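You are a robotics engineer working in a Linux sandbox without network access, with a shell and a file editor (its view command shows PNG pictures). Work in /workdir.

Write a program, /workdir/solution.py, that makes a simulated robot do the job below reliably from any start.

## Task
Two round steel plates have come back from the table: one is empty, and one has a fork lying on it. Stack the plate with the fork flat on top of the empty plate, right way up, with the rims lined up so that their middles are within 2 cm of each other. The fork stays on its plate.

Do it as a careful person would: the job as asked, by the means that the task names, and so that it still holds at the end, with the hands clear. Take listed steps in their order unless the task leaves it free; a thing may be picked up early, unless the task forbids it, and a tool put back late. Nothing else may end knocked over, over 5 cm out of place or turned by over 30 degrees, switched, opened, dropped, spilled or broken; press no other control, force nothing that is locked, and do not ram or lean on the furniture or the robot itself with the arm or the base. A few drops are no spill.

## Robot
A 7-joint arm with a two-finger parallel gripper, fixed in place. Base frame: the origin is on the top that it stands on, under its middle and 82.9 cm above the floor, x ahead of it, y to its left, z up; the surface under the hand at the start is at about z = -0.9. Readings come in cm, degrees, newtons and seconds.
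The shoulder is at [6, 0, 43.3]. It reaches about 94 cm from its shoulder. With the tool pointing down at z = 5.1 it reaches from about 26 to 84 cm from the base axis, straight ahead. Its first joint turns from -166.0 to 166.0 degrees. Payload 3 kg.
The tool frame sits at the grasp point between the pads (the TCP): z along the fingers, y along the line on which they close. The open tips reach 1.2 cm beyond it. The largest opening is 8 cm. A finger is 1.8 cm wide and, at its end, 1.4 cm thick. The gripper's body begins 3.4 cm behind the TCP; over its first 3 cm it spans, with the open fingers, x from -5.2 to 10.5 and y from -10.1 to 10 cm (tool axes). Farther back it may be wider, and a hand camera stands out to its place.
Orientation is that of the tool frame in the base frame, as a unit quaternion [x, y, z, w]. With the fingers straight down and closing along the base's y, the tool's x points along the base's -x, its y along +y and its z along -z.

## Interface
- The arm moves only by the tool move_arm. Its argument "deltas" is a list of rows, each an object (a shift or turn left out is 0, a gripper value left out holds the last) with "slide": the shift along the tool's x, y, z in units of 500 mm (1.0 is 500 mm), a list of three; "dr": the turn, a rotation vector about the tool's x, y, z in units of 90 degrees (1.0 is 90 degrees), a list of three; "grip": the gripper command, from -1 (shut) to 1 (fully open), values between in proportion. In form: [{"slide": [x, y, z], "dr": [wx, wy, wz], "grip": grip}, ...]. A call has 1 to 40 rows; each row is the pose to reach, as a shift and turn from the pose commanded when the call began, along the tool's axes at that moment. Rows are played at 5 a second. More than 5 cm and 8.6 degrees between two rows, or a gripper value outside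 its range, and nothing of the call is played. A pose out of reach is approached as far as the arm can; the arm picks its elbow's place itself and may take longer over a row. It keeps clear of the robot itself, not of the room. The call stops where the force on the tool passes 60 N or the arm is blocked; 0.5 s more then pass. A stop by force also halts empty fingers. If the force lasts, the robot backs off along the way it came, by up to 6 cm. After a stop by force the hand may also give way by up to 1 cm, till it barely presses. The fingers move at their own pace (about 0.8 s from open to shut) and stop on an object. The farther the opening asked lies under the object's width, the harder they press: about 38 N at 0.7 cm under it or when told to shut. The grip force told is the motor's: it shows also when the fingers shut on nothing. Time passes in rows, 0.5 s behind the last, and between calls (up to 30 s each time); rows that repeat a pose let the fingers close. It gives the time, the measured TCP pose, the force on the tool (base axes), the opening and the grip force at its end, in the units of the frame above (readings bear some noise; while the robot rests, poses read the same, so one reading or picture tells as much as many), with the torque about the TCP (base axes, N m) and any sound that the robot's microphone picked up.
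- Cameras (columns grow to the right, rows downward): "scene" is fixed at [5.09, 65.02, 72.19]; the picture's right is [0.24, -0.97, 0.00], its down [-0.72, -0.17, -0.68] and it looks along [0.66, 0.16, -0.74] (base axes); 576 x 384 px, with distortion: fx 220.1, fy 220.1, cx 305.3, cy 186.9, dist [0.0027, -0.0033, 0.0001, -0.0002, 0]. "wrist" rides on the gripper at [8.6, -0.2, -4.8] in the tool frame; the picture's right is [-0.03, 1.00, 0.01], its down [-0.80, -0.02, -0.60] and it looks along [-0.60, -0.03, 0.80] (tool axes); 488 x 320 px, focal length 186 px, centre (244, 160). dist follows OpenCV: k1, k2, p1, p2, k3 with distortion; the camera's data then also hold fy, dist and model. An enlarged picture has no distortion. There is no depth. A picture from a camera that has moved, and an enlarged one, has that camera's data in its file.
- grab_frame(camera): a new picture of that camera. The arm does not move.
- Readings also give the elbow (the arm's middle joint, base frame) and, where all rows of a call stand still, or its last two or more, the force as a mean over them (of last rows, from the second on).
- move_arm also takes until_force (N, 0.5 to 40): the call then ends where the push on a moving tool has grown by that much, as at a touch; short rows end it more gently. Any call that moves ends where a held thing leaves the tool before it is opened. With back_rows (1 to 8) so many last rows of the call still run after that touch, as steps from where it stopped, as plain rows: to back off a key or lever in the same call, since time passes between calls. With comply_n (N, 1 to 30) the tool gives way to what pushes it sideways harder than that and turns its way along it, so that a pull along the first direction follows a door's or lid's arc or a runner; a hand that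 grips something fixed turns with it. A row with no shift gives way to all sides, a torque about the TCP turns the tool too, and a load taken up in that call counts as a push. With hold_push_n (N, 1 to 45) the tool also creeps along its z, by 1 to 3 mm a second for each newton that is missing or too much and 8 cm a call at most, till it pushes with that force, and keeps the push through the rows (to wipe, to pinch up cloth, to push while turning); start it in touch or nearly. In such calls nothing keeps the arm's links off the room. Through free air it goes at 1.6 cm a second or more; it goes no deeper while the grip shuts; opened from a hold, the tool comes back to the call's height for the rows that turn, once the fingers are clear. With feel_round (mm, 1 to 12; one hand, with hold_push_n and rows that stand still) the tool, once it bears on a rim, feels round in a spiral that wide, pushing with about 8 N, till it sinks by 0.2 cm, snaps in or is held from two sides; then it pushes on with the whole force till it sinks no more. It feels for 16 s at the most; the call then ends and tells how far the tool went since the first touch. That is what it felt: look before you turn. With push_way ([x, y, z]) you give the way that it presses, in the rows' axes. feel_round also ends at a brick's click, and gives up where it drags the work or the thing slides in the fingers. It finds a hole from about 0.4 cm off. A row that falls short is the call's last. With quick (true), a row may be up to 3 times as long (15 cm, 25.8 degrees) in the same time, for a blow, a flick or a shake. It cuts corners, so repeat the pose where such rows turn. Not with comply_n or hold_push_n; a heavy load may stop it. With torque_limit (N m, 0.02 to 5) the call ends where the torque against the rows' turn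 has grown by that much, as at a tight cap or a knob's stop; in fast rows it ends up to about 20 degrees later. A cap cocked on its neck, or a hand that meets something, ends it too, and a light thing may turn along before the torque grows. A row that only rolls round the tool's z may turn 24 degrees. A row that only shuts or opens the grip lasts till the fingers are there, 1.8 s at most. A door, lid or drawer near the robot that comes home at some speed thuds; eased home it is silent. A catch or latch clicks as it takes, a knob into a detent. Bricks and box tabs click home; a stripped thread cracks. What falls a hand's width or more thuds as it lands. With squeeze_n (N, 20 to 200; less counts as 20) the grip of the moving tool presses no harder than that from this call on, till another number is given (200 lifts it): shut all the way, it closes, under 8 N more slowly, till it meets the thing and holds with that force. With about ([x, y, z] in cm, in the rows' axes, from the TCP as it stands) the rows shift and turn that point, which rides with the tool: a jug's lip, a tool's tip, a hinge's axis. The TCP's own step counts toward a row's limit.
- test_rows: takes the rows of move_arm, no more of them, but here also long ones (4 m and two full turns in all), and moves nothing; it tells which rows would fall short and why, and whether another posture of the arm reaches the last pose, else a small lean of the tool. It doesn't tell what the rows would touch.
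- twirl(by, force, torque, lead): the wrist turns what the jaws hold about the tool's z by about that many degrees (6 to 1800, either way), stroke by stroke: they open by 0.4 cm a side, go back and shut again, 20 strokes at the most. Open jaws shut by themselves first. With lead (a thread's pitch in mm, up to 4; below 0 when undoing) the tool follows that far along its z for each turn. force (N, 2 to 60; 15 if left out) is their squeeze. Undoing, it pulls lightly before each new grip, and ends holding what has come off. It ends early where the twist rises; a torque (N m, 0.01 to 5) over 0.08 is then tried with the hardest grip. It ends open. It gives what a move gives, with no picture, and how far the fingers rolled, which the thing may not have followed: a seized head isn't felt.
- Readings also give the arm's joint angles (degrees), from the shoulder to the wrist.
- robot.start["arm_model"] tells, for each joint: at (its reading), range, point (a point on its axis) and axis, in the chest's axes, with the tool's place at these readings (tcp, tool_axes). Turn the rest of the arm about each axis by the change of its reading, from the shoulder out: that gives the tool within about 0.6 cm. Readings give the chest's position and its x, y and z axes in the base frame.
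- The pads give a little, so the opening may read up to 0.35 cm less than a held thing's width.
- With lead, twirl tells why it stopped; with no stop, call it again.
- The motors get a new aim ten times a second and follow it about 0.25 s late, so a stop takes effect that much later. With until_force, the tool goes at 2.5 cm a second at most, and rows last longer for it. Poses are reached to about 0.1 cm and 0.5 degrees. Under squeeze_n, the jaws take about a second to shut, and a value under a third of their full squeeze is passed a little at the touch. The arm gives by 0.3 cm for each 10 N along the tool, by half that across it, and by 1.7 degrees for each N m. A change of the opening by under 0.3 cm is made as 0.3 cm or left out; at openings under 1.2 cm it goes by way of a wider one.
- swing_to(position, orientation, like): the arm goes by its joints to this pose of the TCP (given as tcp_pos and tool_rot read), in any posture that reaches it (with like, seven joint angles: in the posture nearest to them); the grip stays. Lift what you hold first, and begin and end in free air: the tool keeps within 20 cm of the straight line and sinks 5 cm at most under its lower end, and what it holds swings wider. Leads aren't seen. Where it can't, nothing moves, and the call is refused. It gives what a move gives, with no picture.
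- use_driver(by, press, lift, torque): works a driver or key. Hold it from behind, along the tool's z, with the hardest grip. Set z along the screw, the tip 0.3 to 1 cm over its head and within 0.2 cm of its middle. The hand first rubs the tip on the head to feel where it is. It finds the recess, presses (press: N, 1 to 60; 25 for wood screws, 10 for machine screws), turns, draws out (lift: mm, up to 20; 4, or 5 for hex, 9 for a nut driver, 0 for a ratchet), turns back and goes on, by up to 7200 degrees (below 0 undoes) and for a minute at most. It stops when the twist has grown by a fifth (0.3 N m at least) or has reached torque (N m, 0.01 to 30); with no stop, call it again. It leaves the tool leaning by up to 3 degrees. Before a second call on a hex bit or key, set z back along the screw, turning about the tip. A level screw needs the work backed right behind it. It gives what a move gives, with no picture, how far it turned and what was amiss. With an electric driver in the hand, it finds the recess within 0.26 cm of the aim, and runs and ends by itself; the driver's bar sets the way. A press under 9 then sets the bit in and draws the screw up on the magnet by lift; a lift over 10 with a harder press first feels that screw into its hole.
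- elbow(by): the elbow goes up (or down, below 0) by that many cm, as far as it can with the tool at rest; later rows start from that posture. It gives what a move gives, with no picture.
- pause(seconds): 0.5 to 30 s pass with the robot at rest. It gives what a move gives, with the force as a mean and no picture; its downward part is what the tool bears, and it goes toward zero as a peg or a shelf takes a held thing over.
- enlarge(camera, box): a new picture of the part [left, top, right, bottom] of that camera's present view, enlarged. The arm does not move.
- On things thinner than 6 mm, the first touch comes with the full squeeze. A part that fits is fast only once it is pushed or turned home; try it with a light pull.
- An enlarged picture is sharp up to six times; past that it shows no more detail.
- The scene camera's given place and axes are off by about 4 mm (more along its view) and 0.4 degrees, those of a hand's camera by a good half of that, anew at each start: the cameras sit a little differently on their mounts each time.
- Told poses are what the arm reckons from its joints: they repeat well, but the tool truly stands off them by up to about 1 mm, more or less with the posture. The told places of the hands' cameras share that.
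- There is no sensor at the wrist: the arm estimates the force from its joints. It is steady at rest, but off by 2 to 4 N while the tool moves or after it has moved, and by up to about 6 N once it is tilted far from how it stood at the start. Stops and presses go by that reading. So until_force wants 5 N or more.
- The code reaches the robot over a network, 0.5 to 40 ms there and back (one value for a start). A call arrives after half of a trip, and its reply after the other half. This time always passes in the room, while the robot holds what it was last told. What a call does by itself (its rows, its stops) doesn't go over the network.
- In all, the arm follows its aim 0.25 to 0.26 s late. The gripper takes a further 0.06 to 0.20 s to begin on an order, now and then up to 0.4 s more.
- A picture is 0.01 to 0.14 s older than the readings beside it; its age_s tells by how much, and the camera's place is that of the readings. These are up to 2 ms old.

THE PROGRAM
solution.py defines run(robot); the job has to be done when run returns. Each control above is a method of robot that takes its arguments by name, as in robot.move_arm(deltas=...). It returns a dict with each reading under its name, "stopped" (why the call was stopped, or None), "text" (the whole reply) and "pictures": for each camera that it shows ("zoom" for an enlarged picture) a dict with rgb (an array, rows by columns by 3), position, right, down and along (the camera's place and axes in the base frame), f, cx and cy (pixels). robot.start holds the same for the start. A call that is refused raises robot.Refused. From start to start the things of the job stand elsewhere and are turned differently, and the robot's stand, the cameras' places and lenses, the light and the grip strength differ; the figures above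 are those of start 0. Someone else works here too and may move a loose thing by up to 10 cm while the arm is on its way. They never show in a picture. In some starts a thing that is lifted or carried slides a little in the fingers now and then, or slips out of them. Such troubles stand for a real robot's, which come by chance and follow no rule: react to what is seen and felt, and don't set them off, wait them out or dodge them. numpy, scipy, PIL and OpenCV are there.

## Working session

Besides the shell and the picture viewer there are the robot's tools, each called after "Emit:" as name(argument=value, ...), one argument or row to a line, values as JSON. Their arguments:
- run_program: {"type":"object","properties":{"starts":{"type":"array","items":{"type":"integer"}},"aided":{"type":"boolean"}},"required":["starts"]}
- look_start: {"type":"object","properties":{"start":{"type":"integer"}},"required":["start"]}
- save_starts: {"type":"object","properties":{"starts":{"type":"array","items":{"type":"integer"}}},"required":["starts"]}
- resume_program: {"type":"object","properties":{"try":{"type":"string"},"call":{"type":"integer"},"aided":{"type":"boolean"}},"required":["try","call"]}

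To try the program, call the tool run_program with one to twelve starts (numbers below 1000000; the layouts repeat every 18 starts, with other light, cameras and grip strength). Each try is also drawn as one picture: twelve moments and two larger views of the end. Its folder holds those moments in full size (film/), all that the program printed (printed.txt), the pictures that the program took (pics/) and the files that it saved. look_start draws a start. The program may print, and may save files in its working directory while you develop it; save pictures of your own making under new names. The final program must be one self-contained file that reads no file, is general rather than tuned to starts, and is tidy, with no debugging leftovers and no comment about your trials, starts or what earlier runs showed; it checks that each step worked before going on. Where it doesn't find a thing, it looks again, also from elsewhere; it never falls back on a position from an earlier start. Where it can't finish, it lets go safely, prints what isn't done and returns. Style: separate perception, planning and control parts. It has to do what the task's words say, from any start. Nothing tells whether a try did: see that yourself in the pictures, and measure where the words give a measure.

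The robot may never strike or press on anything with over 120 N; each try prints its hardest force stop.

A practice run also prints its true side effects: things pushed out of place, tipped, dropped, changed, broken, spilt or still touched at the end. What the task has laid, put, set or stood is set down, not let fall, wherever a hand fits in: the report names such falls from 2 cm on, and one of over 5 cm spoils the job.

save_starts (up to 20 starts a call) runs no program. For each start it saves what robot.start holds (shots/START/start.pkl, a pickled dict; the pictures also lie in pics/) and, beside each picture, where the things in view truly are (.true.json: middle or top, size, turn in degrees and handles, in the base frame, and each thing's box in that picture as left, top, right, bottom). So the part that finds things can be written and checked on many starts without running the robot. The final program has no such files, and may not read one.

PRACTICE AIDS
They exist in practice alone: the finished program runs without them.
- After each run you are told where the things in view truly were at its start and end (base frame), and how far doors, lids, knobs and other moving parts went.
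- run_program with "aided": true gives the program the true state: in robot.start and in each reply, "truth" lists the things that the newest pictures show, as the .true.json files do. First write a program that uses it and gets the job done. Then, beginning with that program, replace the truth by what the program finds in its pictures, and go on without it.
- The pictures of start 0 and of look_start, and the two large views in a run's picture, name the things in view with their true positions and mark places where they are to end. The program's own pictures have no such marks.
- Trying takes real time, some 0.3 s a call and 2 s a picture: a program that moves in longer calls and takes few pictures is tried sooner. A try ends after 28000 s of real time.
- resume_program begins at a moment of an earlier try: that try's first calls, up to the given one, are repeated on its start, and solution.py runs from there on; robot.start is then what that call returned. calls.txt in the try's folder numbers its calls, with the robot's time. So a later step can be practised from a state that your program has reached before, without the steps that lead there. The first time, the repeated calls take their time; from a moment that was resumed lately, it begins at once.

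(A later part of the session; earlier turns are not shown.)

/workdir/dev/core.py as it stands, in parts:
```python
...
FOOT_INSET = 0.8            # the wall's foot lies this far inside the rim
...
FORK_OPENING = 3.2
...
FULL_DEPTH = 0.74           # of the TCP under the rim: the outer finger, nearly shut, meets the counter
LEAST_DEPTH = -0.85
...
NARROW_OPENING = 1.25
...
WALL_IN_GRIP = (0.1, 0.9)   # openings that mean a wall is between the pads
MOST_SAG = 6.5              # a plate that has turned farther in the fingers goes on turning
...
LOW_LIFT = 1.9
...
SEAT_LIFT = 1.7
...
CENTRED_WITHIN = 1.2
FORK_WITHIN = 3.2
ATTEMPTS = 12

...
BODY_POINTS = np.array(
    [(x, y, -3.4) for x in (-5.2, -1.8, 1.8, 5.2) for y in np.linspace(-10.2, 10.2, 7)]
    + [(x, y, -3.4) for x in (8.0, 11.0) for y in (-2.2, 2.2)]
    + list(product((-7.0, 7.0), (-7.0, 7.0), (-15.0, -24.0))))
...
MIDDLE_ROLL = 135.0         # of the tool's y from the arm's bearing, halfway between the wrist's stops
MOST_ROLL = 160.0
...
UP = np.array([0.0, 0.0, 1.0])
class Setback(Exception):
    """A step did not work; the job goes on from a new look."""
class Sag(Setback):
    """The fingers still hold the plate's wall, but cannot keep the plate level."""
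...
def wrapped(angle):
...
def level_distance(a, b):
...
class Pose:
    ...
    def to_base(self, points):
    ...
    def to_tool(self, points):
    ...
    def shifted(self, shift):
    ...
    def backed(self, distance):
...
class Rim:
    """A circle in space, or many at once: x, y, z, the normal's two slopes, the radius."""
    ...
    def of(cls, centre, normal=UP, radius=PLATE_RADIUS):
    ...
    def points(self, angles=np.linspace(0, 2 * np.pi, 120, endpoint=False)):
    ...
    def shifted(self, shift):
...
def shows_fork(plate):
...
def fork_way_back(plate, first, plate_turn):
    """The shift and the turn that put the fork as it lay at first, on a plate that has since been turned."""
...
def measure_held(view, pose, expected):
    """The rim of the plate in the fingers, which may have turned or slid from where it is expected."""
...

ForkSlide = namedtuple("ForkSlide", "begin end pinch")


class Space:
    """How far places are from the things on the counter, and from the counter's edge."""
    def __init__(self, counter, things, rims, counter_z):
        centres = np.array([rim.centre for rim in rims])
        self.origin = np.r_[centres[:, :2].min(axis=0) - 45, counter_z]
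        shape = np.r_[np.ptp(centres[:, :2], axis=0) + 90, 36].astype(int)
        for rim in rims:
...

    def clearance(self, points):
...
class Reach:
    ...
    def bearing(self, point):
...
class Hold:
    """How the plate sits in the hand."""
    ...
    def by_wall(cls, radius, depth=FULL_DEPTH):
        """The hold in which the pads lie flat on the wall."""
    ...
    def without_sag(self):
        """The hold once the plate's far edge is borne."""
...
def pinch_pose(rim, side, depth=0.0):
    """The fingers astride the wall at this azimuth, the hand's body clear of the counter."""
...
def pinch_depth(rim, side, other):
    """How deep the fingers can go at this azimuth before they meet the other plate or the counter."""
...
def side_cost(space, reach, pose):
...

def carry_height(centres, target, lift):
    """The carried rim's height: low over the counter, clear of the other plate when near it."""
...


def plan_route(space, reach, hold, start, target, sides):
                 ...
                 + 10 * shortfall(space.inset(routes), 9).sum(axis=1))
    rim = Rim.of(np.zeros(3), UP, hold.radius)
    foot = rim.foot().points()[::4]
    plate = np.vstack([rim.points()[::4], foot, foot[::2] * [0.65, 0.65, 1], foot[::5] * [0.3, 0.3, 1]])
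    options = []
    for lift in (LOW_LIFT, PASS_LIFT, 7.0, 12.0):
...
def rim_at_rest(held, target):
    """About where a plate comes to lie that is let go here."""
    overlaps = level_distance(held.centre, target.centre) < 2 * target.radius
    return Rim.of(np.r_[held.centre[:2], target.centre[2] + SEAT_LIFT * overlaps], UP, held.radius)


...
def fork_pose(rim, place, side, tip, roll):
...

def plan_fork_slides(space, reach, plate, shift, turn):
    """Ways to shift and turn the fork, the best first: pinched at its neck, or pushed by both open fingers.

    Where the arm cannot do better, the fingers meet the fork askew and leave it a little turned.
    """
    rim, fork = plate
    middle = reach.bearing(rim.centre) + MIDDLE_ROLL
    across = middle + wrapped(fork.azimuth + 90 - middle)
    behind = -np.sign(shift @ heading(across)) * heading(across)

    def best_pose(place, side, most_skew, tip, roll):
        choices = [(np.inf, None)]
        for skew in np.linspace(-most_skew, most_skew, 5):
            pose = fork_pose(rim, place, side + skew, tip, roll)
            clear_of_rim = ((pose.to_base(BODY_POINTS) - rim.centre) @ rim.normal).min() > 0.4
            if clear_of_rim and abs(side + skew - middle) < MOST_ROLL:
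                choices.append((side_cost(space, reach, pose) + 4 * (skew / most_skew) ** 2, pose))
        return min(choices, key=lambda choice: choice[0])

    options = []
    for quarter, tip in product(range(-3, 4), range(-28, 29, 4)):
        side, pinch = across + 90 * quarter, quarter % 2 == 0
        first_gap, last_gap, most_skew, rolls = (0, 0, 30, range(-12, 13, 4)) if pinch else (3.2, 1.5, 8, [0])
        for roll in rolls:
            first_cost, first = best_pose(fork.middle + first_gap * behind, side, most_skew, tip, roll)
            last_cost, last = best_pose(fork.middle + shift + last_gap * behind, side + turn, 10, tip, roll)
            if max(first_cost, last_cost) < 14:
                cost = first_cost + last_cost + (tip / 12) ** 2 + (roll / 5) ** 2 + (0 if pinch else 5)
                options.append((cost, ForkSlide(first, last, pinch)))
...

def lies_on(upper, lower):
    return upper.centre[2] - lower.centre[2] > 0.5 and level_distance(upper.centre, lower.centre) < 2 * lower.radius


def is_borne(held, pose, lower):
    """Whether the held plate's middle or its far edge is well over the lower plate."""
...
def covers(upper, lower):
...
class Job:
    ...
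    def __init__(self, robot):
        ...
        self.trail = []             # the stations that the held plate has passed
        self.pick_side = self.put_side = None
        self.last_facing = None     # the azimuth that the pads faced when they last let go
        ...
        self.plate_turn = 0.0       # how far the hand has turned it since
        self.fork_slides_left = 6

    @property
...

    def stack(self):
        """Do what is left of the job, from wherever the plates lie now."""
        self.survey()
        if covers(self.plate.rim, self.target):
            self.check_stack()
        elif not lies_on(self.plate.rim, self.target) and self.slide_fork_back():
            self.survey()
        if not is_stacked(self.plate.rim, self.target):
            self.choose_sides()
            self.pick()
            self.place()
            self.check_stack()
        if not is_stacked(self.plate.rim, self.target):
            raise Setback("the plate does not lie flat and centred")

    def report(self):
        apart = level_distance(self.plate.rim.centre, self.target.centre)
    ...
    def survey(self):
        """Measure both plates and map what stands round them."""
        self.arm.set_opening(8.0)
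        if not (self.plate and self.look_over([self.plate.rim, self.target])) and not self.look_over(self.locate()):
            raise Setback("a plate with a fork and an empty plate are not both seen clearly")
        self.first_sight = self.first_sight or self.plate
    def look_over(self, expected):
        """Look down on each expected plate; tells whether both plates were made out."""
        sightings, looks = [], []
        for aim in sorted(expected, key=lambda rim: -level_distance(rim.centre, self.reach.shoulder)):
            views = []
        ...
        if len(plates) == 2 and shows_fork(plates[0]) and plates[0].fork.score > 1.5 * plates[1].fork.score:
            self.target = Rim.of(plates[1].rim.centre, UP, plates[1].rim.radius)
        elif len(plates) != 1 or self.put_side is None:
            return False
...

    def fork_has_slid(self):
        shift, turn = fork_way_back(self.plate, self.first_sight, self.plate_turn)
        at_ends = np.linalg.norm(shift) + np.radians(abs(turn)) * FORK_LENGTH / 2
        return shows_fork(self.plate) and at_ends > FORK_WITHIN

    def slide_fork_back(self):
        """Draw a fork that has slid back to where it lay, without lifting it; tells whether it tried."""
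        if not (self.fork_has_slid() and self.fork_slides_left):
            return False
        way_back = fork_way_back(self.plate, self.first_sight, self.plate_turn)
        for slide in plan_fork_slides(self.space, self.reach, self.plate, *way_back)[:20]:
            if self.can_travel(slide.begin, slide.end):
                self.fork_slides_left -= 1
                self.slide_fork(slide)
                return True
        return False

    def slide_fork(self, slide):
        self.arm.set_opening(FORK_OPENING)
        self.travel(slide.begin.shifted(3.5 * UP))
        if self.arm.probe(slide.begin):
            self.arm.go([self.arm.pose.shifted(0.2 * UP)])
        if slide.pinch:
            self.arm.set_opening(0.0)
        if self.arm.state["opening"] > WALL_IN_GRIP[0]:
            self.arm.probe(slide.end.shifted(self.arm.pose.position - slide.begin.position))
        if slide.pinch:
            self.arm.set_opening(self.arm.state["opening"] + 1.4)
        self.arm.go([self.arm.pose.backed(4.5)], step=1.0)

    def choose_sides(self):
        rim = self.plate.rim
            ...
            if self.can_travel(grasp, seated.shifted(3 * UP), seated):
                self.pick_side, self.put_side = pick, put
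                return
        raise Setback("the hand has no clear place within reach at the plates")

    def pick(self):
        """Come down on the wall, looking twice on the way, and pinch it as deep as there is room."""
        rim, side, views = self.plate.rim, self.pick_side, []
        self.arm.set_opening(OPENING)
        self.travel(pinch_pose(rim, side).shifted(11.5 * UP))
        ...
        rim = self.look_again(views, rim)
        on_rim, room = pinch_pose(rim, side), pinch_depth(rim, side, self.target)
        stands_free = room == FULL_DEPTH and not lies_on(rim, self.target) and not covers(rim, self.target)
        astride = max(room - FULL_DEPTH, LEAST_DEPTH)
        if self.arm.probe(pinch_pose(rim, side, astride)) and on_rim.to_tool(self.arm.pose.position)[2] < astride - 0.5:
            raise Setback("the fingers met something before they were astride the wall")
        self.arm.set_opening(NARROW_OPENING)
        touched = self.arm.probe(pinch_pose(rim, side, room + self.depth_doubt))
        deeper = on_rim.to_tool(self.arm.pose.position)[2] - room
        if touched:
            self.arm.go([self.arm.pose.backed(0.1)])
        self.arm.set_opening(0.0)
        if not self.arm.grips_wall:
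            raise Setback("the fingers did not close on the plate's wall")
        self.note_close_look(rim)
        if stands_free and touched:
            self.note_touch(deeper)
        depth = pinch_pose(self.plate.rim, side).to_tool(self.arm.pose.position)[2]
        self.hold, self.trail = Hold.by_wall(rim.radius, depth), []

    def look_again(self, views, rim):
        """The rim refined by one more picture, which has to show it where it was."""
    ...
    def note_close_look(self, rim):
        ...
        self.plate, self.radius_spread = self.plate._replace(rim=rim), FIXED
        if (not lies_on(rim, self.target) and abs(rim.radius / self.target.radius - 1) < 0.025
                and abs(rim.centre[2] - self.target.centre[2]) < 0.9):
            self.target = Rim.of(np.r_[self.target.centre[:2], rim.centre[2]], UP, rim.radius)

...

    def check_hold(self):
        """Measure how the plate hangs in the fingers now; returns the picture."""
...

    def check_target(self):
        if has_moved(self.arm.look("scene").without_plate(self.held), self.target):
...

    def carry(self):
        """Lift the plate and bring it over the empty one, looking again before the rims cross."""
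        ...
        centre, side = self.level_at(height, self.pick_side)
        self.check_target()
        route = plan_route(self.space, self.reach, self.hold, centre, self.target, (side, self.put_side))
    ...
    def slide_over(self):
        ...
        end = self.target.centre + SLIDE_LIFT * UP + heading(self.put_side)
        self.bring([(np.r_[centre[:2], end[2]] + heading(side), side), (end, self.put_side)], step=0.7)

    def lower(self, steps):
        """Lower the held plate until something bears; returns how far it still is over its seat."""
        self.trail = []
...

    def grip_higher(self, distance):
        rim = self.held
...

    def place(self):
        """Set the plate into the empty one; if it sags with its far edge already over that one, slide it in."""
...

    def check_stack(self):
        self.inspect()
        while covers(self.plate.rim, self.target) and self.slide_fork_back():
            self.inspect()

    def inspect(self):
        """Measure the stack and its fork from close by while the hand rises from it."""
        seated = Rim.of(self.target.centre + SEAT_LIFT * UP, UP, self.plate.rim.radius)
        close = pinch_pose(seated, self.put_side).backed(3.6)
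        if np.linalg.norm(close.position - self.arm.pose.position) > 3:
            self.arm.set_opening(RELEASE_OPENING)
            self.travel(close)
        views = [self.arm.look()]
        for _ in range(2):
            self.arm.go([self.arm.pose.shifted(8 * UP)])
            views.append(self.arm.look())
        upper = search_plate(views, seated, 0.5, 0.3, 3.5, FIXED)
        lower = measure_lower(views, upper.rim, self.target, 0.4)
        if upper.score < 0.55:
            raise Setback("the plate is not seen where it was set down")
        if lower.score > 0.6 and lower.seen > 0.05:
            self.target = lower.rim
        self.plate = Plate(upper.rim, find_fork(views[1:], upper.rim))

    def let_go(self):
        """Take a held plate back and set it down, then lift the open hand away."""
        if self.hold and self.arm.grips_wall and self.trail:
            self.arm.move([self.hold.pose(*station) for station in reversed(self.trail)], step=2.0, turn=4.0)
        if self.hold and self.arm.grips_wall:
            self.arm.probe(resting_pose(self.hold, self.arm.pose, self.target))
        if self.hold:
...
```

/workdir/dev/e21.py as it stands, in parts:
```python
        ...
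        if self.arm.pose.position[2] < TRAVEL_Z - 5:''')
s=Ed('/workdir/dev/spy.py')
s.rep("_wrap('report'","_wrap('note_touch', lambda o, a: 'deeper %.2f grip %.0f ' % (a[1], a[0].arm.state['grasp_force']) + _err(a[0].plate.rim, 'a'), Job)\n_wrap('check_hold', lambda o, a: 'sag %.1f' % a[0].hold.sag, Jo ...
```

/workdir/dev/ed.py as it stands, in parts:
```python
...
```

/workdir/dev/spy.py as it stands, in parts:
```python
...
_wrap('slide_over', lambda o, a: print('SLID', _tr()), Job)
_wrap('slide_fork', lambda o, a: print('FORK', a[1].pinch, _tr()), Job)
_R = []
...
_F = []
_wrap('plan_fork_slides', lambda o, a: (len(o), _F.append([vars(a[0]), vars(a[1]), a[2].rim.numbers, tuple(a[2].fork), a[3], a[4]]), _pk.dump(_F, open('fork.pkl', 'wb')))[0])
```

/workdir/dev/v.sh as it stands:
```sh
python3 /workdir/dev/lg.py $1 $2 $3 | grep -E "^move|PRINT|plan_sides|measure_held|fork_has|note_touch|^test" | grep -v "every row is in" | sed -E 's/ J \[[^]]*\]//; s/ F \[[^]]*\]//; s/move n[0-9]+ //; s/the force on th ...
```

```bash
cd /workdir/dev && cp core.py core_v17.py && python3 - <<'E'
from ed import *
e=Ed()
e.rep('''FORK_WITHIN = 3.2
''','''FORK_WITHIN = 1.5
FORK_TURN_WITHIN = 15.0
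''')
# fork slides: pinch only
e.rep('''ForkSlide = namedtuple("ForkSlide", "begin end pinch")


''','')
e.between('def plan_fork_slides','def lies_on','''def plan_fork_slides(space, reach, plate, shift, turn):
    """Pairs of poses that pinch the fork's neck and then shift and turn it, the best first.

    Where the arm cannot do better, the fingers meet the fork askew and leave it a little turned.
    """
    rim, fork = plate
    middle = reach.bearing(rim.centre) + MIDDLE_ROLL
    across = middle + wrapped(fork.azimuth + 90 - middle)

    def best_pose(place, side, most_skew, tip, roll):
        choices = [(np.inf, None)]
        for skew in np.linspace(-most_skew, most_skew, 5):
            pose = fork_pose(rim, place, side + skew, tip, roll)
            clear_of_rim = ((pose.to_base(BODY_POINTS) - rim.centre) @ rim.normal).min() > 0.4
            if clear_of_rim and abs(side + skew - middle) < MOST_ROLL:
                choices.append((side_cost(space, reach, pose) + 4 * (skew / most_skew) ** 2, pose))
        return min(choices, key=lambda choice: choice[0])

    options = []
    for side, tip, roll in product(across + np.array([-180, 0, 180]), range(-28, 29, 4), range(-12, 13, 4)):
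        first_cost, first = best_pose(fork.middle, side, 20, tip, roll)
        last_cost, last = best_pose(fork.middle + shift, side + turn, 6, tip, roll)
        if max(first_cost, last_cost) < 14:
            options.append((first_cost + last_cost + (tip / 12) ** 2 + (roll / 5) ** 2, first, last))
    return [(first, last) for _, first, last in sorted(options, key=lambda option: option[0])]


''')
e.between('    def fork_has_slid','    def choose_sides','''    def fork_has_slid(self):
        shift, turn = fork_way_back(self.plate, self.first_sight, self.plate_turn)
        return shows_fork(self.plate) and (np.linalg.norm(shift) > FORK_WITHIN or abs(turn) > FORK_TURN_WITHIN)

    def slide_fork_back(self):
        """Draw a fork that has slid back to where it lay, without lifting it; tells whether it tried."""
        if not (self.fork_has_slid() and self.fork_slides_left):
            return False
        way_back = fork_way_back(self.plate, self.first_sight, self.plate_turn)
        for first, last in plan_fork_slides(self.space, self.reach, self.plate, *way_back)[:20]:
            if self.can_travel(first, last):
                self.fork_slides_left -= 1
                self.slide_fork(first, last)
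                return True
        return False

    def slide_fork(self, first, last):
        self.arm.set_opening(FORK_OPENING)
        self.travel(first.shifted(3.5 * UP))
        if self.arm.probe(first):
            self.arm.go([self.arm.pose.shifted(0.2 * UP)])
        self.arm.set_opening(0.0)
        if self.arm.state["opening"] > WALL_IN_GRIP[0]:
            self.arm.probe(last.shifted(self.arm.pose.position - first.position))
        self.arm.set_opening(self.arm.state["opening"] + 1.4)
        self.arm.go([self.arm.pose.backed(4.5)], step=1.0)

''')
e.rep('''                self.pick_side, self.put_side = pick, put
''','''                self.pick_side, self.put_side = pick, put
                self.first_side = pick if self.first_side is None else self.first_side
''')
e.rep('self.pick_side = self.put_side = None','self.first_side = self.pick_side = self.put_side = None')
e.rep('''        self.fork_slides_left = 6
''','''        self.fork_slides_left = 8
        self.returns_left = 2
''')
e.between('    def stack(self):','    def report','''    def stack(self):
        """Do what is left of the job, from wherever the plates lie now."""
        self.survey()
        while not overlaps(self.plate.rim, self.target) and self.slide_fork_back():
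            self.survey()
        if covers(self.plate.rim, self.target):
            self.check_stack()
        if not is_stacked(self.plate.rim, self.target):
            self.pick()
            self.place()
            self.check_stack()
        if not is_stacked(self.plate.rim, self.target):
            raise Setback("the plate does not lie flat and centred")

''')
e.rep('''        rim, side, views = self.plate.rim, self.pick_side, []
''','''        self.choose_sides()
        rim, side, views = self.plate.rim, self.pick_side, []
''')
e.rep('''def lies_on(upper, lower):
    return upper.centre[2] - lower.centre[2] > 0.5 and level_distance(upper.centre, lower.centre) < 2 * lower.radius
''','''def overlaps(upper, lower):
    return level_distance(upper.centre, lower.centre) < upper.radius + lower.radius - FOOT_INSET


def lies_on(upper, lower):
    return overlaps(upper, lower) and upper.centre[2] - lower.centre[2] > 0.5
''')
e.rep('''    overlaps = level_distance(held.centre, target.centre) < 2 * target.radius
    return Rim.of(np.r_[held.centre[:2], target.centre[2] + SEAT_LIFT * overlaps], UP, held.radius)
''','''    return Rim.of(np.r_[held.centre[:2], target.centre[2] + SEAT_LIFT * overlaps(held, target)], UP, held.radius)
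''')
e.between('''        on_rim, room = pinch_pose(rim, side), pinch_depth''','''    def look_again''','''        on_rim, room = pinch_pose(rim, side), pinch_depth(rim, side, self.target)
        astride = max(room - FULL_DEPTH, LEAST_DEPTH)
        if self.arm.probe(pinch_pose(rim, side, astride)) and on_rim.to_tool(self.arm.pose.position)[2] < astride - 0.5:
            raise Setback("the fingers met something before they were astride the wall")
        self.arm.set_opening(NARROW_OPENING)
        touched = self.arm.probe(pinch_pose(rim, side, room + self.depth_doubt))
        deeper = on_rim.to_tool(self.arm.pose.position)[2] - room
        self.arm.go([self.arm.pose.backed(0.1 if touched else deeper)])
        self.arm.set_opening(0.0)
        if not self.arm.grips_wall:
            raise Setback("the fingers did not close on the plate's wall")
        self.note_close_look(rim)
        if touched and room == FULL_DEPTH and not overlaps(rim, self.target):
            self.note_touch(deeper)
        depth = pinch_pose(self.plate.rim, side).to_tool(self.arm.pose.position)[2]
        self.hold, self.trail = Hold.by_wall(rim.radius, depth), []

''')
e.rep('''        if (not lies_on(rim, self.target) and abs(rim.radius / self.target.radius - 1) < 0.025
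                and abs(rim.centre[2] - self.target.centre[2]) < 0.9):
''','''        if stand_alike(rim, self.target):
''')
e.rep('''def is_borne(''','''def stand_alike(one, other):
    """Whether two rims can be those of like plates side by side."""
    return (not overlaps(one, other) and abs(one.radius / other.radius - 1) < 0.06
            and abs(one.centre[2] - other.centre[2]) < 2)


def is_borne(''')
e.rep('''            self.target = Rim.of(plates[1].rim.centre, UP, plates[1].rim.radius)
''','''            self.note_target(plates[1].rim, plates[0].rim)
''')
e.rep('''    def fork_has_slid(self):
''','''    def note_target(self, rim, other):
        """Keep the empty plate's place. Its height stays as it was found before, or is that of both plates."""
        if self.target:
            z = self.target.centre[2]
        else:
            z = (rim.centre[2] + other.centre[2]) / 2 if stand_alike(rim, other) else rim.centre[2]
        self.target = Rim.of(np.r_[rim.centre[:2], z], UP, rim.radius)

    def fork_has_slid(self):
''')
e.rep('''min(axis=0) - 45, counter_z]''','''min(axis=0) - 65, counter_z]''')
e.rep('''axis=0) + 90, 36]''','''axis=0) + 130, 36]''')
e.rep('''    rim = Rim.of(np.zeros(3), UP, hold.radius)
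    foot = rim.foot().points()[::4]
    plate = np.vstack([rim.points()[::4], foot, foot[::2] * [0.65, 0.65, 1], foot[::5] * [0.3, 0.3, 1]])
''','''    plate = plate_points(hold.radius)
''')
e.rep('''def carry_height(''','''def plate_points(radius):
    """Points on the outside of a level plate, from the middle of its rim."""
    rim = Rim.of(np.zeros(3), UP, radius)
    foot = rim.foot().points()[::4]
    return np.vstack([rim.points()[::4], foot, foot[::2] * [0.65, 0.65, 1], foot[::5] * [0.3, 0.3, 1]])


def carry_height(''')
e.between('    def carry(self):','        self.check_target()','''    def lift(self):
        """Lift the plate clear of what it stands on; returns its station."""
        rim = self.plate.rim
        height = max(carry_height(rim.centre, self.target, LOW_LIFT), rim.points()[:, 2].max() + 0.8)
        self.bring([(np.r_[rim.centre[:2], height], self.pick_side)], step=0.7)
        return self.level_at(height, self.pick_side)

    def carry(self):
        """Bring the plate over the empty one, looking again before the rims cross."""
        centre, side = self.lift()
''')
e.between('    def check_hold(self):','    def check_target','''    def measure_hold(self):
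        """Measure how the plate hangs in the fingers now; returns the picture."""
        view = self.arm.look()
        fit = measure_held(view, self.arm.pose, self.held)
        if fit.score < 0.55:
            raise Setback("the plate is not seen clearly in the hand")
        self.hold = Hold(self.arm.pose, fit.rim)
        return view

    def check_hold(self):
        view = self.measure_hold()
        if self.hold.sag > MOST_SAG:
            self.trail = []
            raise Sag("the plate sags in the fingers")
        return view

''')
e.rep('''(end, self.put_side)], step=0.7)
''','''(end, self.put_side)], step=0.7)
        self.find_target_below(self.measure_hold(), 0.5)
        self.hold = self.hold.without_sag()
''')
e.between('    def grip_higher','    def place(self)','''    def grip_higher(self, gap):
        """Rest the plate's far edge in the lower plate, then pinch the wall higher up."""
        self.lower([(0.0, 0.0, np.degrees(gap / self.hold.radius))])
        rim, higher = self.held, self.arm.pose.backed(gap + 0.45)
        self.arm.release()
        self.arm.go([higher])
        self.arm.set_opening(0.0)
        self.hold = Hold(self.arm.pose, rim)
        self.check_grip()

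    def seat(self, steps):
        """Lower the plate into the other, gripping higher where the outer finger meets the lower rim first."""
        gap = self.lower(steps)
        if gap > 1.3:
            raise Setback("the plate was stopped above the empty one")
        if gap > 0.15:
            if self.arm.pose.position[2] < self.target.centre[2] + SEAT_LIFT + 0.2:
                self.grip_higher(gap)
            self.check_hold()
            self.lower(steps[-2:])
        self.note_put_down(self.held)
        self.arm.release()
        self.arm.go([self.arm.pose.backed(4)], step=0.8)

''')
e.between('    def check_stack','        if np.linalg.norm(close.position','''    def check_stack(self):
        """Measure the stack and see to a fork that has slid."""
        self.inspect()
        while covers(self.plate.rim, self.target) and self.slide_fork_back():
            self.inspect()
        if covers(self.plate.rim, self.target) and self.fork_has_slid() and self.fork_slides_left and self.returns_left:
            self.returns_left -= 1
            self.carry_back()
            raise Setback("the fork slid to where the hand could not reach it")

    def carry_back(self):
        """Set the plate down where it stood at first, so that the hand can reach its fork."""
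        home = self.first_sight.rim.shifted((self.target.centre - self.first_sight.rim.centre) * UP)
        if not (self.look_over([self.plate.rim, home]) and self.fork_has_slid()):
            raise Setback("the views do not agree on where the fork lies")
        if self.space.clearance(home.centre + plate_points(home.radius)).min() < 0.5:
            raise Setback("the plate's first place is no longer free")
        self.pick()
        _, side = self.lift()
        self.trail = []
        self.bring(plan_route(self.space, self.reach, self.hold, home.centre, self.target, (self.first_side, side))[::-1])
        self.trail = []
        self.check_hold()
        self.let_go()

    def inspect(self):
        """Measure the stack and its fork from close by while the hand rises from it."""
        seated = rim_at_rest(self.plate.rim, self.target)
        close = pinch_pose(seated, self.put_side).backed(3.6)
''')
e.rep('''        """Measure both plates and map what stands round them."""
        self.arm.set_opening(8.0)
''','''        """Measure both plates and map what stands round them."""
''')
e.rep('''        sightings, looks = [], []
''','''        self.arm.set_opening(8.0)
        sightings, looks = [], []
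''')
e.rep('''        home = self.first_sight.rim.shifted((self.target.centre - self.first_sight.rim.centre) * UP)
''','''        home = Rim.of(np.r_[self.first_sight.rim.centre[:2], self.target.centre[2]], UP, self.plate.rim.radius)
''')
s=Ed('/workdir/dev/spy.py')
s.rep("print('FORK', a[1].pinch, _tr())","print('FORK', np.subtract(_T['f']['centre'], _T['a']['centre']) if 'f' in _T else '')")
s.between('_R = []',"_wrap('plan_fork_slides'",'')
s.s=s.s[:s.s.index("_wrap('plan_fork_slides'")]+'''_wrap('plan_fork_slides', lambda o, a: len(o))
_wrap('lower', lambda o, a: 'gap %.2f' % o, Job)
'''
open(s.f,'w').write(s.s)
E
cd .. && python3 -m pyflakes dev/core.py; (cat dev/core.py dev/spy.py dev/drop.py; echo "_RANGE=(0.1,20)") > solution.py
```

```text
python3.13: No module named pyflakes
```

Emit:
run_program(
  starts=[10,44,122],
  aided=true,
)

```text
start 10: the program ran to its end; ended at 258 s after 203 calls; force stops 0; side effects: fork was pushed out of place; picture: runs/032_start10/film.png
truly, at the start (base frame, cm): steel plate middle [33.1, 35.0, 1.1], turned -132.0 degrees; steel plate middle [75.2, 49.9, 1.1], turned -44.0 degrees; fork middle [33.1, 35.0, 1.4], turned -132.0 degrees; steel tumbler middle [32.4, 10.6, 4.5], turned -113.0 degrees; tea strainer middle [43.0, 22.0, 2.3], turned -132.0 degrees
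truly, at the end (base frame, cm): steel plate middle [75.3, 49.9, 2.8], turned -103.0 degrees; steel plate middle [75.3, 49.9, 1.1], turned -44.0 degrees; fork middle [69.4, 49.9, 3.0], turned -92.0 degrees; small steel bowl middle [58.0, 33.0, 1.9], turned -130.0 degrees; blender speed dial middle [88.1, 35.3, 8.4], turned to 0.0 degrees (shut 0.0, open 120.0); kitchen spray bottle middle [97.6, 51.9, 11.1], turned -171.0 degrees; sponge middle [67.9, 82.9, 1.5]; dish cloth middle [90.0, 70.3, 0.0], its own corners [[89.3, 86.9, 0.0], [73.8, 70.4, 0.1], [90.4, 54.6, 0.0], [105.9, 71.1, 0.0]], 100% lying open; tea strainer middle [43.0, 22.0, 2.3], turned -132.0 degrees; blender middle [95.0, 29.1, 7.4], turned -132.0 degrees
truly, parts that move: rice cooker heat dial turns from 210 (shut) to 0 (open) degrees: 210 at the start, 210 to 210 on the way, 210 at the end; blender speed dial turns from 0 (shut) to 120 (open) degrees: 0 at the start, 0 to 0 on the way, 0 at the end
DROP 17.1 a [58.7, 53.9, 2.8] -127 10 | b [75.2, 49.9, 1.1] -44 0 | f [53.3, 56.5, 2.1] -117 10 0.0
Setback: the plate slipped out of the fingers.
Setback: the hand has no clear place within reach at the plates.
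Setback: the hand has no clear place within reach at the plates.
The plates are stacked: middles 0.0 cm apart, tilt 0.5 degrees.
The fork is on its plate, but no longer lies as it did.
TRUE [0.  0.  1.7] tilt 1 fork [-5.9  0.   0.2]

start 44: the program ran to its end; ended at 358 s after 250 calls; force stops 0; side effects: fork was pushed out of place; picture: runs/032_start44/film.png
truly, at the start (base frame, cm): steel plate middle [38.2, 32.1, 0.4], turned -136.0 degrees; steel plate middle [77.2, 41.1, 0.4], turned -113.0 degrees; rice tin lid middle [55.0, -10.4, 8.6], turned -178.0 degrees; tea pan middle [54.5, 7.2, 4.0], turned -135.0 degrees; rice tin middle [55.0, -10.4, 4.1], turned -178.0 degrees; rice cooker lid middle [79.6, 2.2, 16.9], turned -136.0 degrees; rice cooker heat dial middle [72.0, 10.1, 4.3], turned to 210.0 degrees (shut 210.0, open 0.0); tea strainer middle [47.2, 18.5, 1.5], turned -136.0 degrees; rice cooker middle [79.7, 2.2, 6.7], turned -136.0 degrees; lump of jaggery middle [42.8, -11.3, 0.8], turned -119.0 degrees; steel tumbler middle [32.6, 7.4, 3.7], turned -96.0 degrees; lump of jaggery middle [44.4, -14.7, 0.7], turned -121.0 degrees; rice cooker plug middle [80.3, -17.9, 20.1], turned -136.0 degrees; jaggery bowl middle [41.8, -13.8, 0.9], turned -133.0 degrees; small tea tin lid middle [63.6, -21.3, 4.1], turned -159.0 degrees; steel tumbler middle [30.9, -3.5, 3.7], turned -136.0 degrees
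truly, at the end (base frame, cm): steel plate middle [77.3, 41.1, 2.0], turned 172.0 degrees; steel plate middle [77.3, 41.1, 0.4], turned -113.0 degrees; small steel bowl middle [58.2, 30.4, 1.1], turned -107.0 degrees; rice cooker heat dial middle [72.0, 10.1, 4.3], turned to 210.0 degrees (shut 210.0, open 0.0); blender speed dial middle [93.1, 28.6, 7.6], turned to 0.0 degrees (shut 0.0, open 120.0); blender jug middle [97.8, 20.2, 24.4], turned -136.0 degrees; fork middle [78.6, 46.6, 2.2], turned 168.0 degrees; rice cooker lid middle [79.6, 2.2, 16.9], turned -136.0 degrees; tea pan middle [54.5, 7.2, 4.0], turned -135.0 degrees; rice cooker middle [79.7, 2.2, 6.7], turned -136.0 degrees; blender middle [99.6, 21.9, 6.6], turned -136.0 degrees; tea strainer middle [47.2, 18.5, 1.5], turned -136.0 degrees; top left drawer unit drawer middle [61.1, 37.1, -13.8], slid to 0.0 (shut 0.0, open 47.5); blender cord middle [101.6, 6.1, 4.7]; rice tin lid middle [55.0, -10.4, 8.6], turned -178.0 degrees
truly, parts that move: rice cooker heat dial turns from 210 (shut) to 0 (open) degrees: 210 at the start, 210 to 210 on the way, 210 at the end; blender speed dial turns from 0 (shut) to 120 (open) degrees: 0 at the start, 0 to 0 on the way, 0 at the end; top left drawer unit drawer slides from 0 (shut) to 475 (open) mm: 0 at the start, 0 to 0 on the way, 0 at the end; second left drawer unit drawer slides from 0 (shut) to 475 (open) mm: 0 at the start, 0 to 0 on the way, 0 at the end
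Setback: the plate slipped out of the fingers.
DROP 17.0 a [63.8, 50.6, 2.1] -137 10 | b [77.2, 41.1, 0.4] -113 0 | f [59.3, 54.7, 1.4] -136 3 0.0
Setback: the plate slipped out of the fingers.
Setback: the hand has no clear place within reach at the plates.
Setback: the hand has no clear place within reach at the plates.
The plates are stacked: middles 0.1 cm apart, tilt 0.4 degrees.
The fork is on its plate, but no longer lies as it did.
TRUE [0.  0.  1.6] tilt 0 fork [1.3 5.5 0.2]

start 122: the program ran to its end; ended at 340 s after 229 calls; force stops 0; side effects: none; picture: runs/032_start122/film.png
truly, at the start (base frame, cm): steel plate middle [52.8, 5.3, 0.8], turned -174.0 degrees; steel plate middle [92.5, -6.8, 0.8], turned -4.0 degrees; rice tin lid middle [45.5, -41.1, 9.1], turned 161.0 degrees; rice tin middle [45.5, -41.1, 4.6], turned 161.0 degrees; tea pan middle [51.0, -24.0, 4.5], turned 169.0 degrees; lump of jaggery middle [30.5, -33.8, 1.2], turned -151.0 degrees; rice cooker lid middle [66.7, -43.9, 17.3], turned -174.0 degrees; lump of jaggery middle [30.0, -37.5, 1.2], turned -153.0 degrees; small tea tin lid middle [43.5, -53.4, 4.6], turned -174.0 degrees; jaggery bowl middle [28.4, -35.4, 1.3], turned -166.0 degrees; rice cooker plug middle [54.7, -60.1, 20.6], turned -174.0 degrees; lump of jaggery middle [26.2, -36.9, 1.5], turned -152.0 degrees; small tea tin middle [43.5, -53.4, 2.3], turned -174.0 degrees; rice cooker heat dial middle [65.6, -32.9, 4.8], turned to 210.0 degrees (shut 210.0, open 0.0); steel tumbler middle [33.7, -15.2, 4.2], turned -174.0 degrees; steel tumbler middle [24.9, -20.3, 4.2], turned 180.0 degrees
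truly, at the end (base frame, cm): steel plate middle [90.9, -5.8, 2.5], turned -171.0 degrees; steel plate middle [90.9, -5.7, 0.8], turned -2.0 degrees; fork middle [92.4, -6.2, 2.8], turned -178.0 degrees; blender speed dial middle [93.6, -31.6, 8.0], turned to 0.0 degrees (shut 0.0, open 120.0); small steel bowl middle [69.1, -5.5, 1.6], turned -145.0 degrees; blender jug middle [92.0, -41.0, 24.8], turned -174.0 degrees; rice cooker heat dial middle [65.6, -32.9, 4.8], turned to 210.0 degrees (shut 210.0, open 0.0); rice cooker lid middle [66.7, -43.9, 17.3], turned -174.0 degrees; blender middle [94.5, -40.8, 7.1], turned -174.0 degrees; tea pan middle [51.0, -24.0, 4.5], turned 169.0 degrees; rice cooker middle [66.7, -43.9, 7.2], turned -174.0 degrees; kitchen spray bottle middle [113.2, -26.0, 10.8], turned -173.0 degrees; kitchen spray bottle trigger middle [116.3, -25.7, 17.6], turned to -0.0 degrees (shut 0.0, open 20.0); top left drawer unit drawer middle [73.8, -5.0, -13.3], slid to 0.0 (shut 0.0, open 47.5); tea strainer middle [51.4, -10.9, 1.9], turned -174.0 degrees; blender plug middle [84.1, -57.2, 20.6], turned -174.0 degrees
truly, parts that move: rice cooker heat dial turns from 210 (shut) to 0 (open) degrees: 210 at the start, 210 to 210 on the way, 210 at the end; blender speed dial turns from 0 (shut) to 120 (open) degrees: 0 at the start, 0 to 0 on the way, 0 at the end; top left drawer unit drawer slides from 0 (shut) to 475 (open) mm: 0 at the start, 0 to 0 on the way, 0 at the end; second left drawer unit drawer slides from 0 (shut) to 475 (open) mm: 0 at the start, 0 to 0 on the way, 0 at the end; kitchen spray bottle trigger turns from 0 (shut) to 20 (open) degrees: -0 at the start, -0 to -0 on the way, -0 at the end; left pot cupboard door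 turns from 0 (shut) to 108 (open) degrees: 0 at the start, 0 to 0 on the way, 0 at the end
DROP 12.3 a [87.4, 5.1, 3.1] -129 13 | b [92.5, -6.8, 0.8] -4 0 | f [84.3, 9.9, 2.0] -149 13 0.0
Setback: the plate slipped out of the fingers.
Setback: the fork slid to where the hand could not reach it.
FORK [ 0.8 -0.6  0.3]
The plates are stacked: middles 0.1 cm apart, tilt 1.5 degrees.
TRUE [ 0.  -0.1  1.7] tilt 1 fork [ 1.5 -0.4  0.3]
```

```bash
cd /workdir && for r in 10 44; do grep -E "plan_sides|^test|measure_plates|plan_fork" runs/032_start$r/log.txt | cut -c1-200 | tail -n +6| uniq | head -9; echo; done;  python3 dev/lg.py 032_start122 45 400 all | grep -E "^move.* a \[|PRINT|## lower|fork_has" | sed -E 's/ J \[[^]]*\]//; s/ F \[[^]]*\]//; s/move n[0-9]+ //; s/the force on the tool//; s/ [0-9.]+s / /; s/^(t[0-9]+)\.[0-9] \[[^]]*\]/\1/' | cut -c1-125
```

```text
## plan_sides 0.0s [145.93 170.91 150.93 170.91]
## plan_fork_slides 0.1s 0
## measure_plates 5.0s ['erra [-0.55 -0.31 -0.39] tilt 4.3/1 r 12.56 fork 0.75']
## measure_plates 9.0s ['erra [-0.75 -0.77 -0.33] tilt 3.9/1 r 12.56 fork 0.19']
## plan_sides 0.0s []
## measure_plates 5.5s ['erra [-0.6  -0.36 -0.27] tilt 3.8/1 r 12.56 fork 0.74']
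## measure_plates 5.2s ['erra [-0.57 -0.35 -0.29] tilt 3.8/1 r 12.57 fork 0.72']
## plan_fork_slides 0.1s 0
## measure_plates 5.4s ['erra [-0.55 -0.33 -0.37] tilt 4.1/1 r 12.57 fork 0.74']

## plan_sides 0.0s [150.6  170.02 155.6  170.02]
## measure_plates 6.5s ['erra [0.11 0.15 0.04] tilt 10.6/10 r 12.51 fork 0.63', 'errb [0.25 0.17 0.05] tilt 0.4/0 r 12.52 fork 0.04']
## measure_plates 7.2s ['erra [0.18 0.01 0.34] tilt 10.6/10 r 12.52 fork 0.61', 'errb [0.15 0.21 0.24] tilt 0.3/0 r 12.51 fork 0.03']
## plan_sides 0.0s [296.29 245.01 301.29 245.01]
## plan_fork_slides 0.2s 0
## measure_plates 8.6s ['erra [ 0.08  0.   -0.15] tilt 2.9/0 r 12.52 fork 0.66']
## measure_plates 15.2s ['erra [-0.14  0.1  -0.03] tilt 4.6/0 r 12.52 fork 0.33']
## plan_sides 0.0s []
## measure_plates 7.7s ['erra [ 0.03 -0.02 -0.11] tilt 2.7/0 r 12.52 fork 0.67']

t45 op 1.22 a [52.8 5.3 0.8] -174 0 | b [92.5 -6.8 0.8] -4 0 | f [52.8 5.3 1.1] -174 0
t46 op 0.29 a [52.4 5.5 0.8] -175 0 | b [92.5 -6.8 0.8] -4 0 | f [52.4 5.5 1.1] -175 0
t47 op 0.29 a [52.3 5.6 2.5] -175 1 | b [92.5 -6.8 0.8] -4 0 | f [52.2 5.6 2.8] -175 1
t52 op 0.29 a [75.6 13.9 5.2] -151 0 | b [92.5 -6.8 0.8] -4 0 | f [75.6 13.8 5.5] -151 0
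t55 op 0.29 a [87.2 4.9 5.0] -128 0 | b [92.5 -6.8 0.8] -4 0 | f [87.2 4.8 5.2] -129 0
t56 op 1.28 a [87.4 5.1 3.1] -129 13 | b [92.5 -6.8 0.8] -4 0 | f [85.9 8.1 2.6] -135 13
t57 op 0.0 a [87.4 5.1 3.1] -129 13 | b [92.5 -6.8 0.8] -4 0 | f [84.3 9.9 2.0] -149 13
PRINT DROP 12.3 a [87.4 5.1 3.1] -129 13 | b [92.5 -6.8 0.8] -4 0 | f [84.3 9.9 2.0] -149 13 0.0
PRINT Setback: the plate slipped out of the fingers.
t110 op 1.22 a [87.3 5.0 3.2] -129 13 | b [92.5 -6.8 0.8] -4 0 | f [84.2 9.8 2.1] -149 13
t111 op 1.22 a [87.3 5.0 3.1] -128 13 | b [92.5 -6.8 0.8] -4 0 | f [84.1 9.8 2.1] -148 13
t113 op 1.22 a [87.2 5.0 3.1] -128 14 | b [92.5 -6.8 0.8] -4 0 | f [84.1 9.7 2.1] -148 13
t113 op 0.29 a [85.7 5.0 3.1] -121 13 | b [92.5 -6.8 0.8] -4 0 | f [81.7 9.5 2.1] -141 5
t115 op 0.29 a [85.6 5.3 6.5] -119 2 | b [92.5 -6.8 0.8] -4 0 | f [81.5 9.8 6.5] -140 6
t119 op 0.29 a [92.8 -6.0 7.1] -165 0 | b [92.5 -6.8 0.8] -4 0 | f [93.1 -0.3 7.3] 177 0
t121 op 0.29 a [92.5 -7.0 4.3] -166 0 | b [92.5 -6.8 0.8] -4 0 | f [93.0 -1.3 4.5] 175 0
t125 op 0.29 a [92.5 -6.9 2.5] -166 0 | b [92.5 -6.9 0.8] -4 0 | f [92.9 -1.2 2.7] 176 0
## lower gap 0.00
## fork_has_slid True [-0.87 -5.16] 16 true [-0.4 -5.7] 18
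## fork_has_slid True [-0.87 -5.16] 16 true [-0.4 -5.7] 18
## fork_has_slid True [-0.28 -5.39] 16 true [-0.4 -5.7] 18
t185 op 1.22 a [92.4 -6.9 2.5] -166 1 | b [92.4 -6.9 0.8] -4 0 | f [92.8 -1.2 2.7] 176 1
t189 op 0.29 a [91.3 -6.0 2.4] -159 5 | b [91.1 -5.7 0.8] -2 0 | f [90.7 -0.1 2.3] -175 5
t191 op 0.29 a [91.1 -6.0 4.5] -159 5 | b [91.0 -5.7 0.8] -2 0 | f [90.5 -0.1 4.2] -175 5
t192 op 0.29 a [91.1 -5.8 5.1] -158 0 | b [91.0 -5.7 0.8] -2 0 | f [90.4 0.0 5.3] -175 0
t201 op 0.29 a [53.0 5.4 2.7] 124 1 | b [91.0 -5.7 0.8] -2 0 | f [58.6 7.3 2.9] 108 1
t204 op 0.29 STOP11  a [53.0 5.3 0.8] 124 0 | b [91.0 -5.7 0.8] -2 0 | f [58.6 7.3 1.1] 108 0
t205 op 0.29 STOP3  a [53.0 5.4 0.8] 124 0 | b [91.0 -5.7 0.8] -2 0 | f [58.6 7.3 1.1] 108 0
PRINT Setback: the fork slid to where the hand could not reach it.
## fork_has_slid True [-5.21 -2.74] 15 true [-5.6 -1.9] 16
t261 op 0.95 a [53.2 5.4 0.8] 124 0 | b [91.0 -5.7 0.8] -2 0 | f [58.8 7.3 1.1] 107 3
t266 op 0.92 a [53.2 5.4 0.8] 124 0 | b [91.0 -5.7 0.8] -2 0 | f [53.9 4.8 1.1] 125 1
t267 op 2.3 a [53.2 5.4 0.8] 124 0 | b [91.0 -5.7 0.8] -2 0 | f [54.0 4.8 1.1] 125 0
PRINT FORK [0.8 -0.6 0.3]
## fork_has_slid False [-0.33 0.5 ] 0 true [-0.8 0.6] -1
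t311 op 1.26 a [53.1 5.4 0.8] 124 0 | b [91.0 -5.7 0.8] -2 0 | f [53.9 4.8 1.1] 125 0
t312 op 1.22 STOP5  a [53.1 5.4 0.8] 124 0 | b [91.0 -5.7 0.8] -2 0 | f [53.9 4.9 1.1] 125 0
t313 op 1.22 STOP4  a [53.1 5.5 0.8] 124 0 | b [91.0 -5.7 0.8] -2 0 | f [53.9 4.9 1.1] 125 0
t316 op 0.29 a [52.2 4.6 0.8] 119 0 | b [91.0 -5.7 0.8] -2 0 | f [52.4 3.3 1.1] 113 0
t317 op 0.29 a [52.2 4.6 2.6] 119 1 | b [91.0 -5.7 0.8] -2 0 | f [52.4 3.4 2.8] 114 1
t321 op 0.29 a [72.8 15.0 5.2] 125 0 | b [91.0 -5.7 0.8] -2 0 | f [73.1 13.7 5.4] 120 0
t327 op 0.29 a [91.6 -5.0 5.0] -171 0 | b [91.0 -5.7 0.8] -2 0 | f [93.1 -5.5 5.3] -179 0
t328 op 0.29 a [91.1 -5.7 4.4] -171 0 | b [91.0 -5.7 0.8] -2 0 | f [92.5 -6.1 4.6] -179 0
t332 op 0.29 a [90.9 -5.8 2.6] -171 1 | b [90.9 -5.7 0.8] -2 0 | f [92.4 -6.3 2.9] -178 1
## lower gap 0.07
t333 op 0.76 a [90.9 -5.8 2.5] -171 1 | b [90.9 -5.7 0.8] -2 0 | f [92.4 -6.2 2.8] -178 1
## fork_has_slid False [-0.6 1. ] 8 true [-1.5 0.4] 7
## fork_has_slid False [-0.6 1. ] 8 true [-1.5 0.4] 7
PRINT The plates are stacked: middles 0.1 cm apart tilt 1.5 degrees.
## fork_has_slid False [-0.6 1. ] 8 true [-1.5 0.4] 7
PRINT TRUE [0. -0.1 1.7] tilt 1 fork [1.5 -0.4 0.3]
```

```bash
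cd /workdir/dev && python3 - <<'E'
from ed import *
e=Ed()
e.between('''        home = Rim.of(np.r_[self.first''','''        if self.space.clearance(home''','''        rim = self.plate.rim
        home = Rim.of(np.r_[self.first_sight.rim.centre[:2], self.target.centre[2]], UP, rim.radius)
        seen = self.look_over([rim, home])
        self.plate = self.plate._replace(rim=rim)     # from afar the two rims of a stack run together
        if not (seen and self.fork_has_slid()):
            raise Setback("the views do not agree on where the fork lies")
''')
E
cd .. && (cat dev/core.py dev/spy.py dev/drop.py; echo "_RANGE=(0.1,20)") > solution.py
```

```text
(no output)
```

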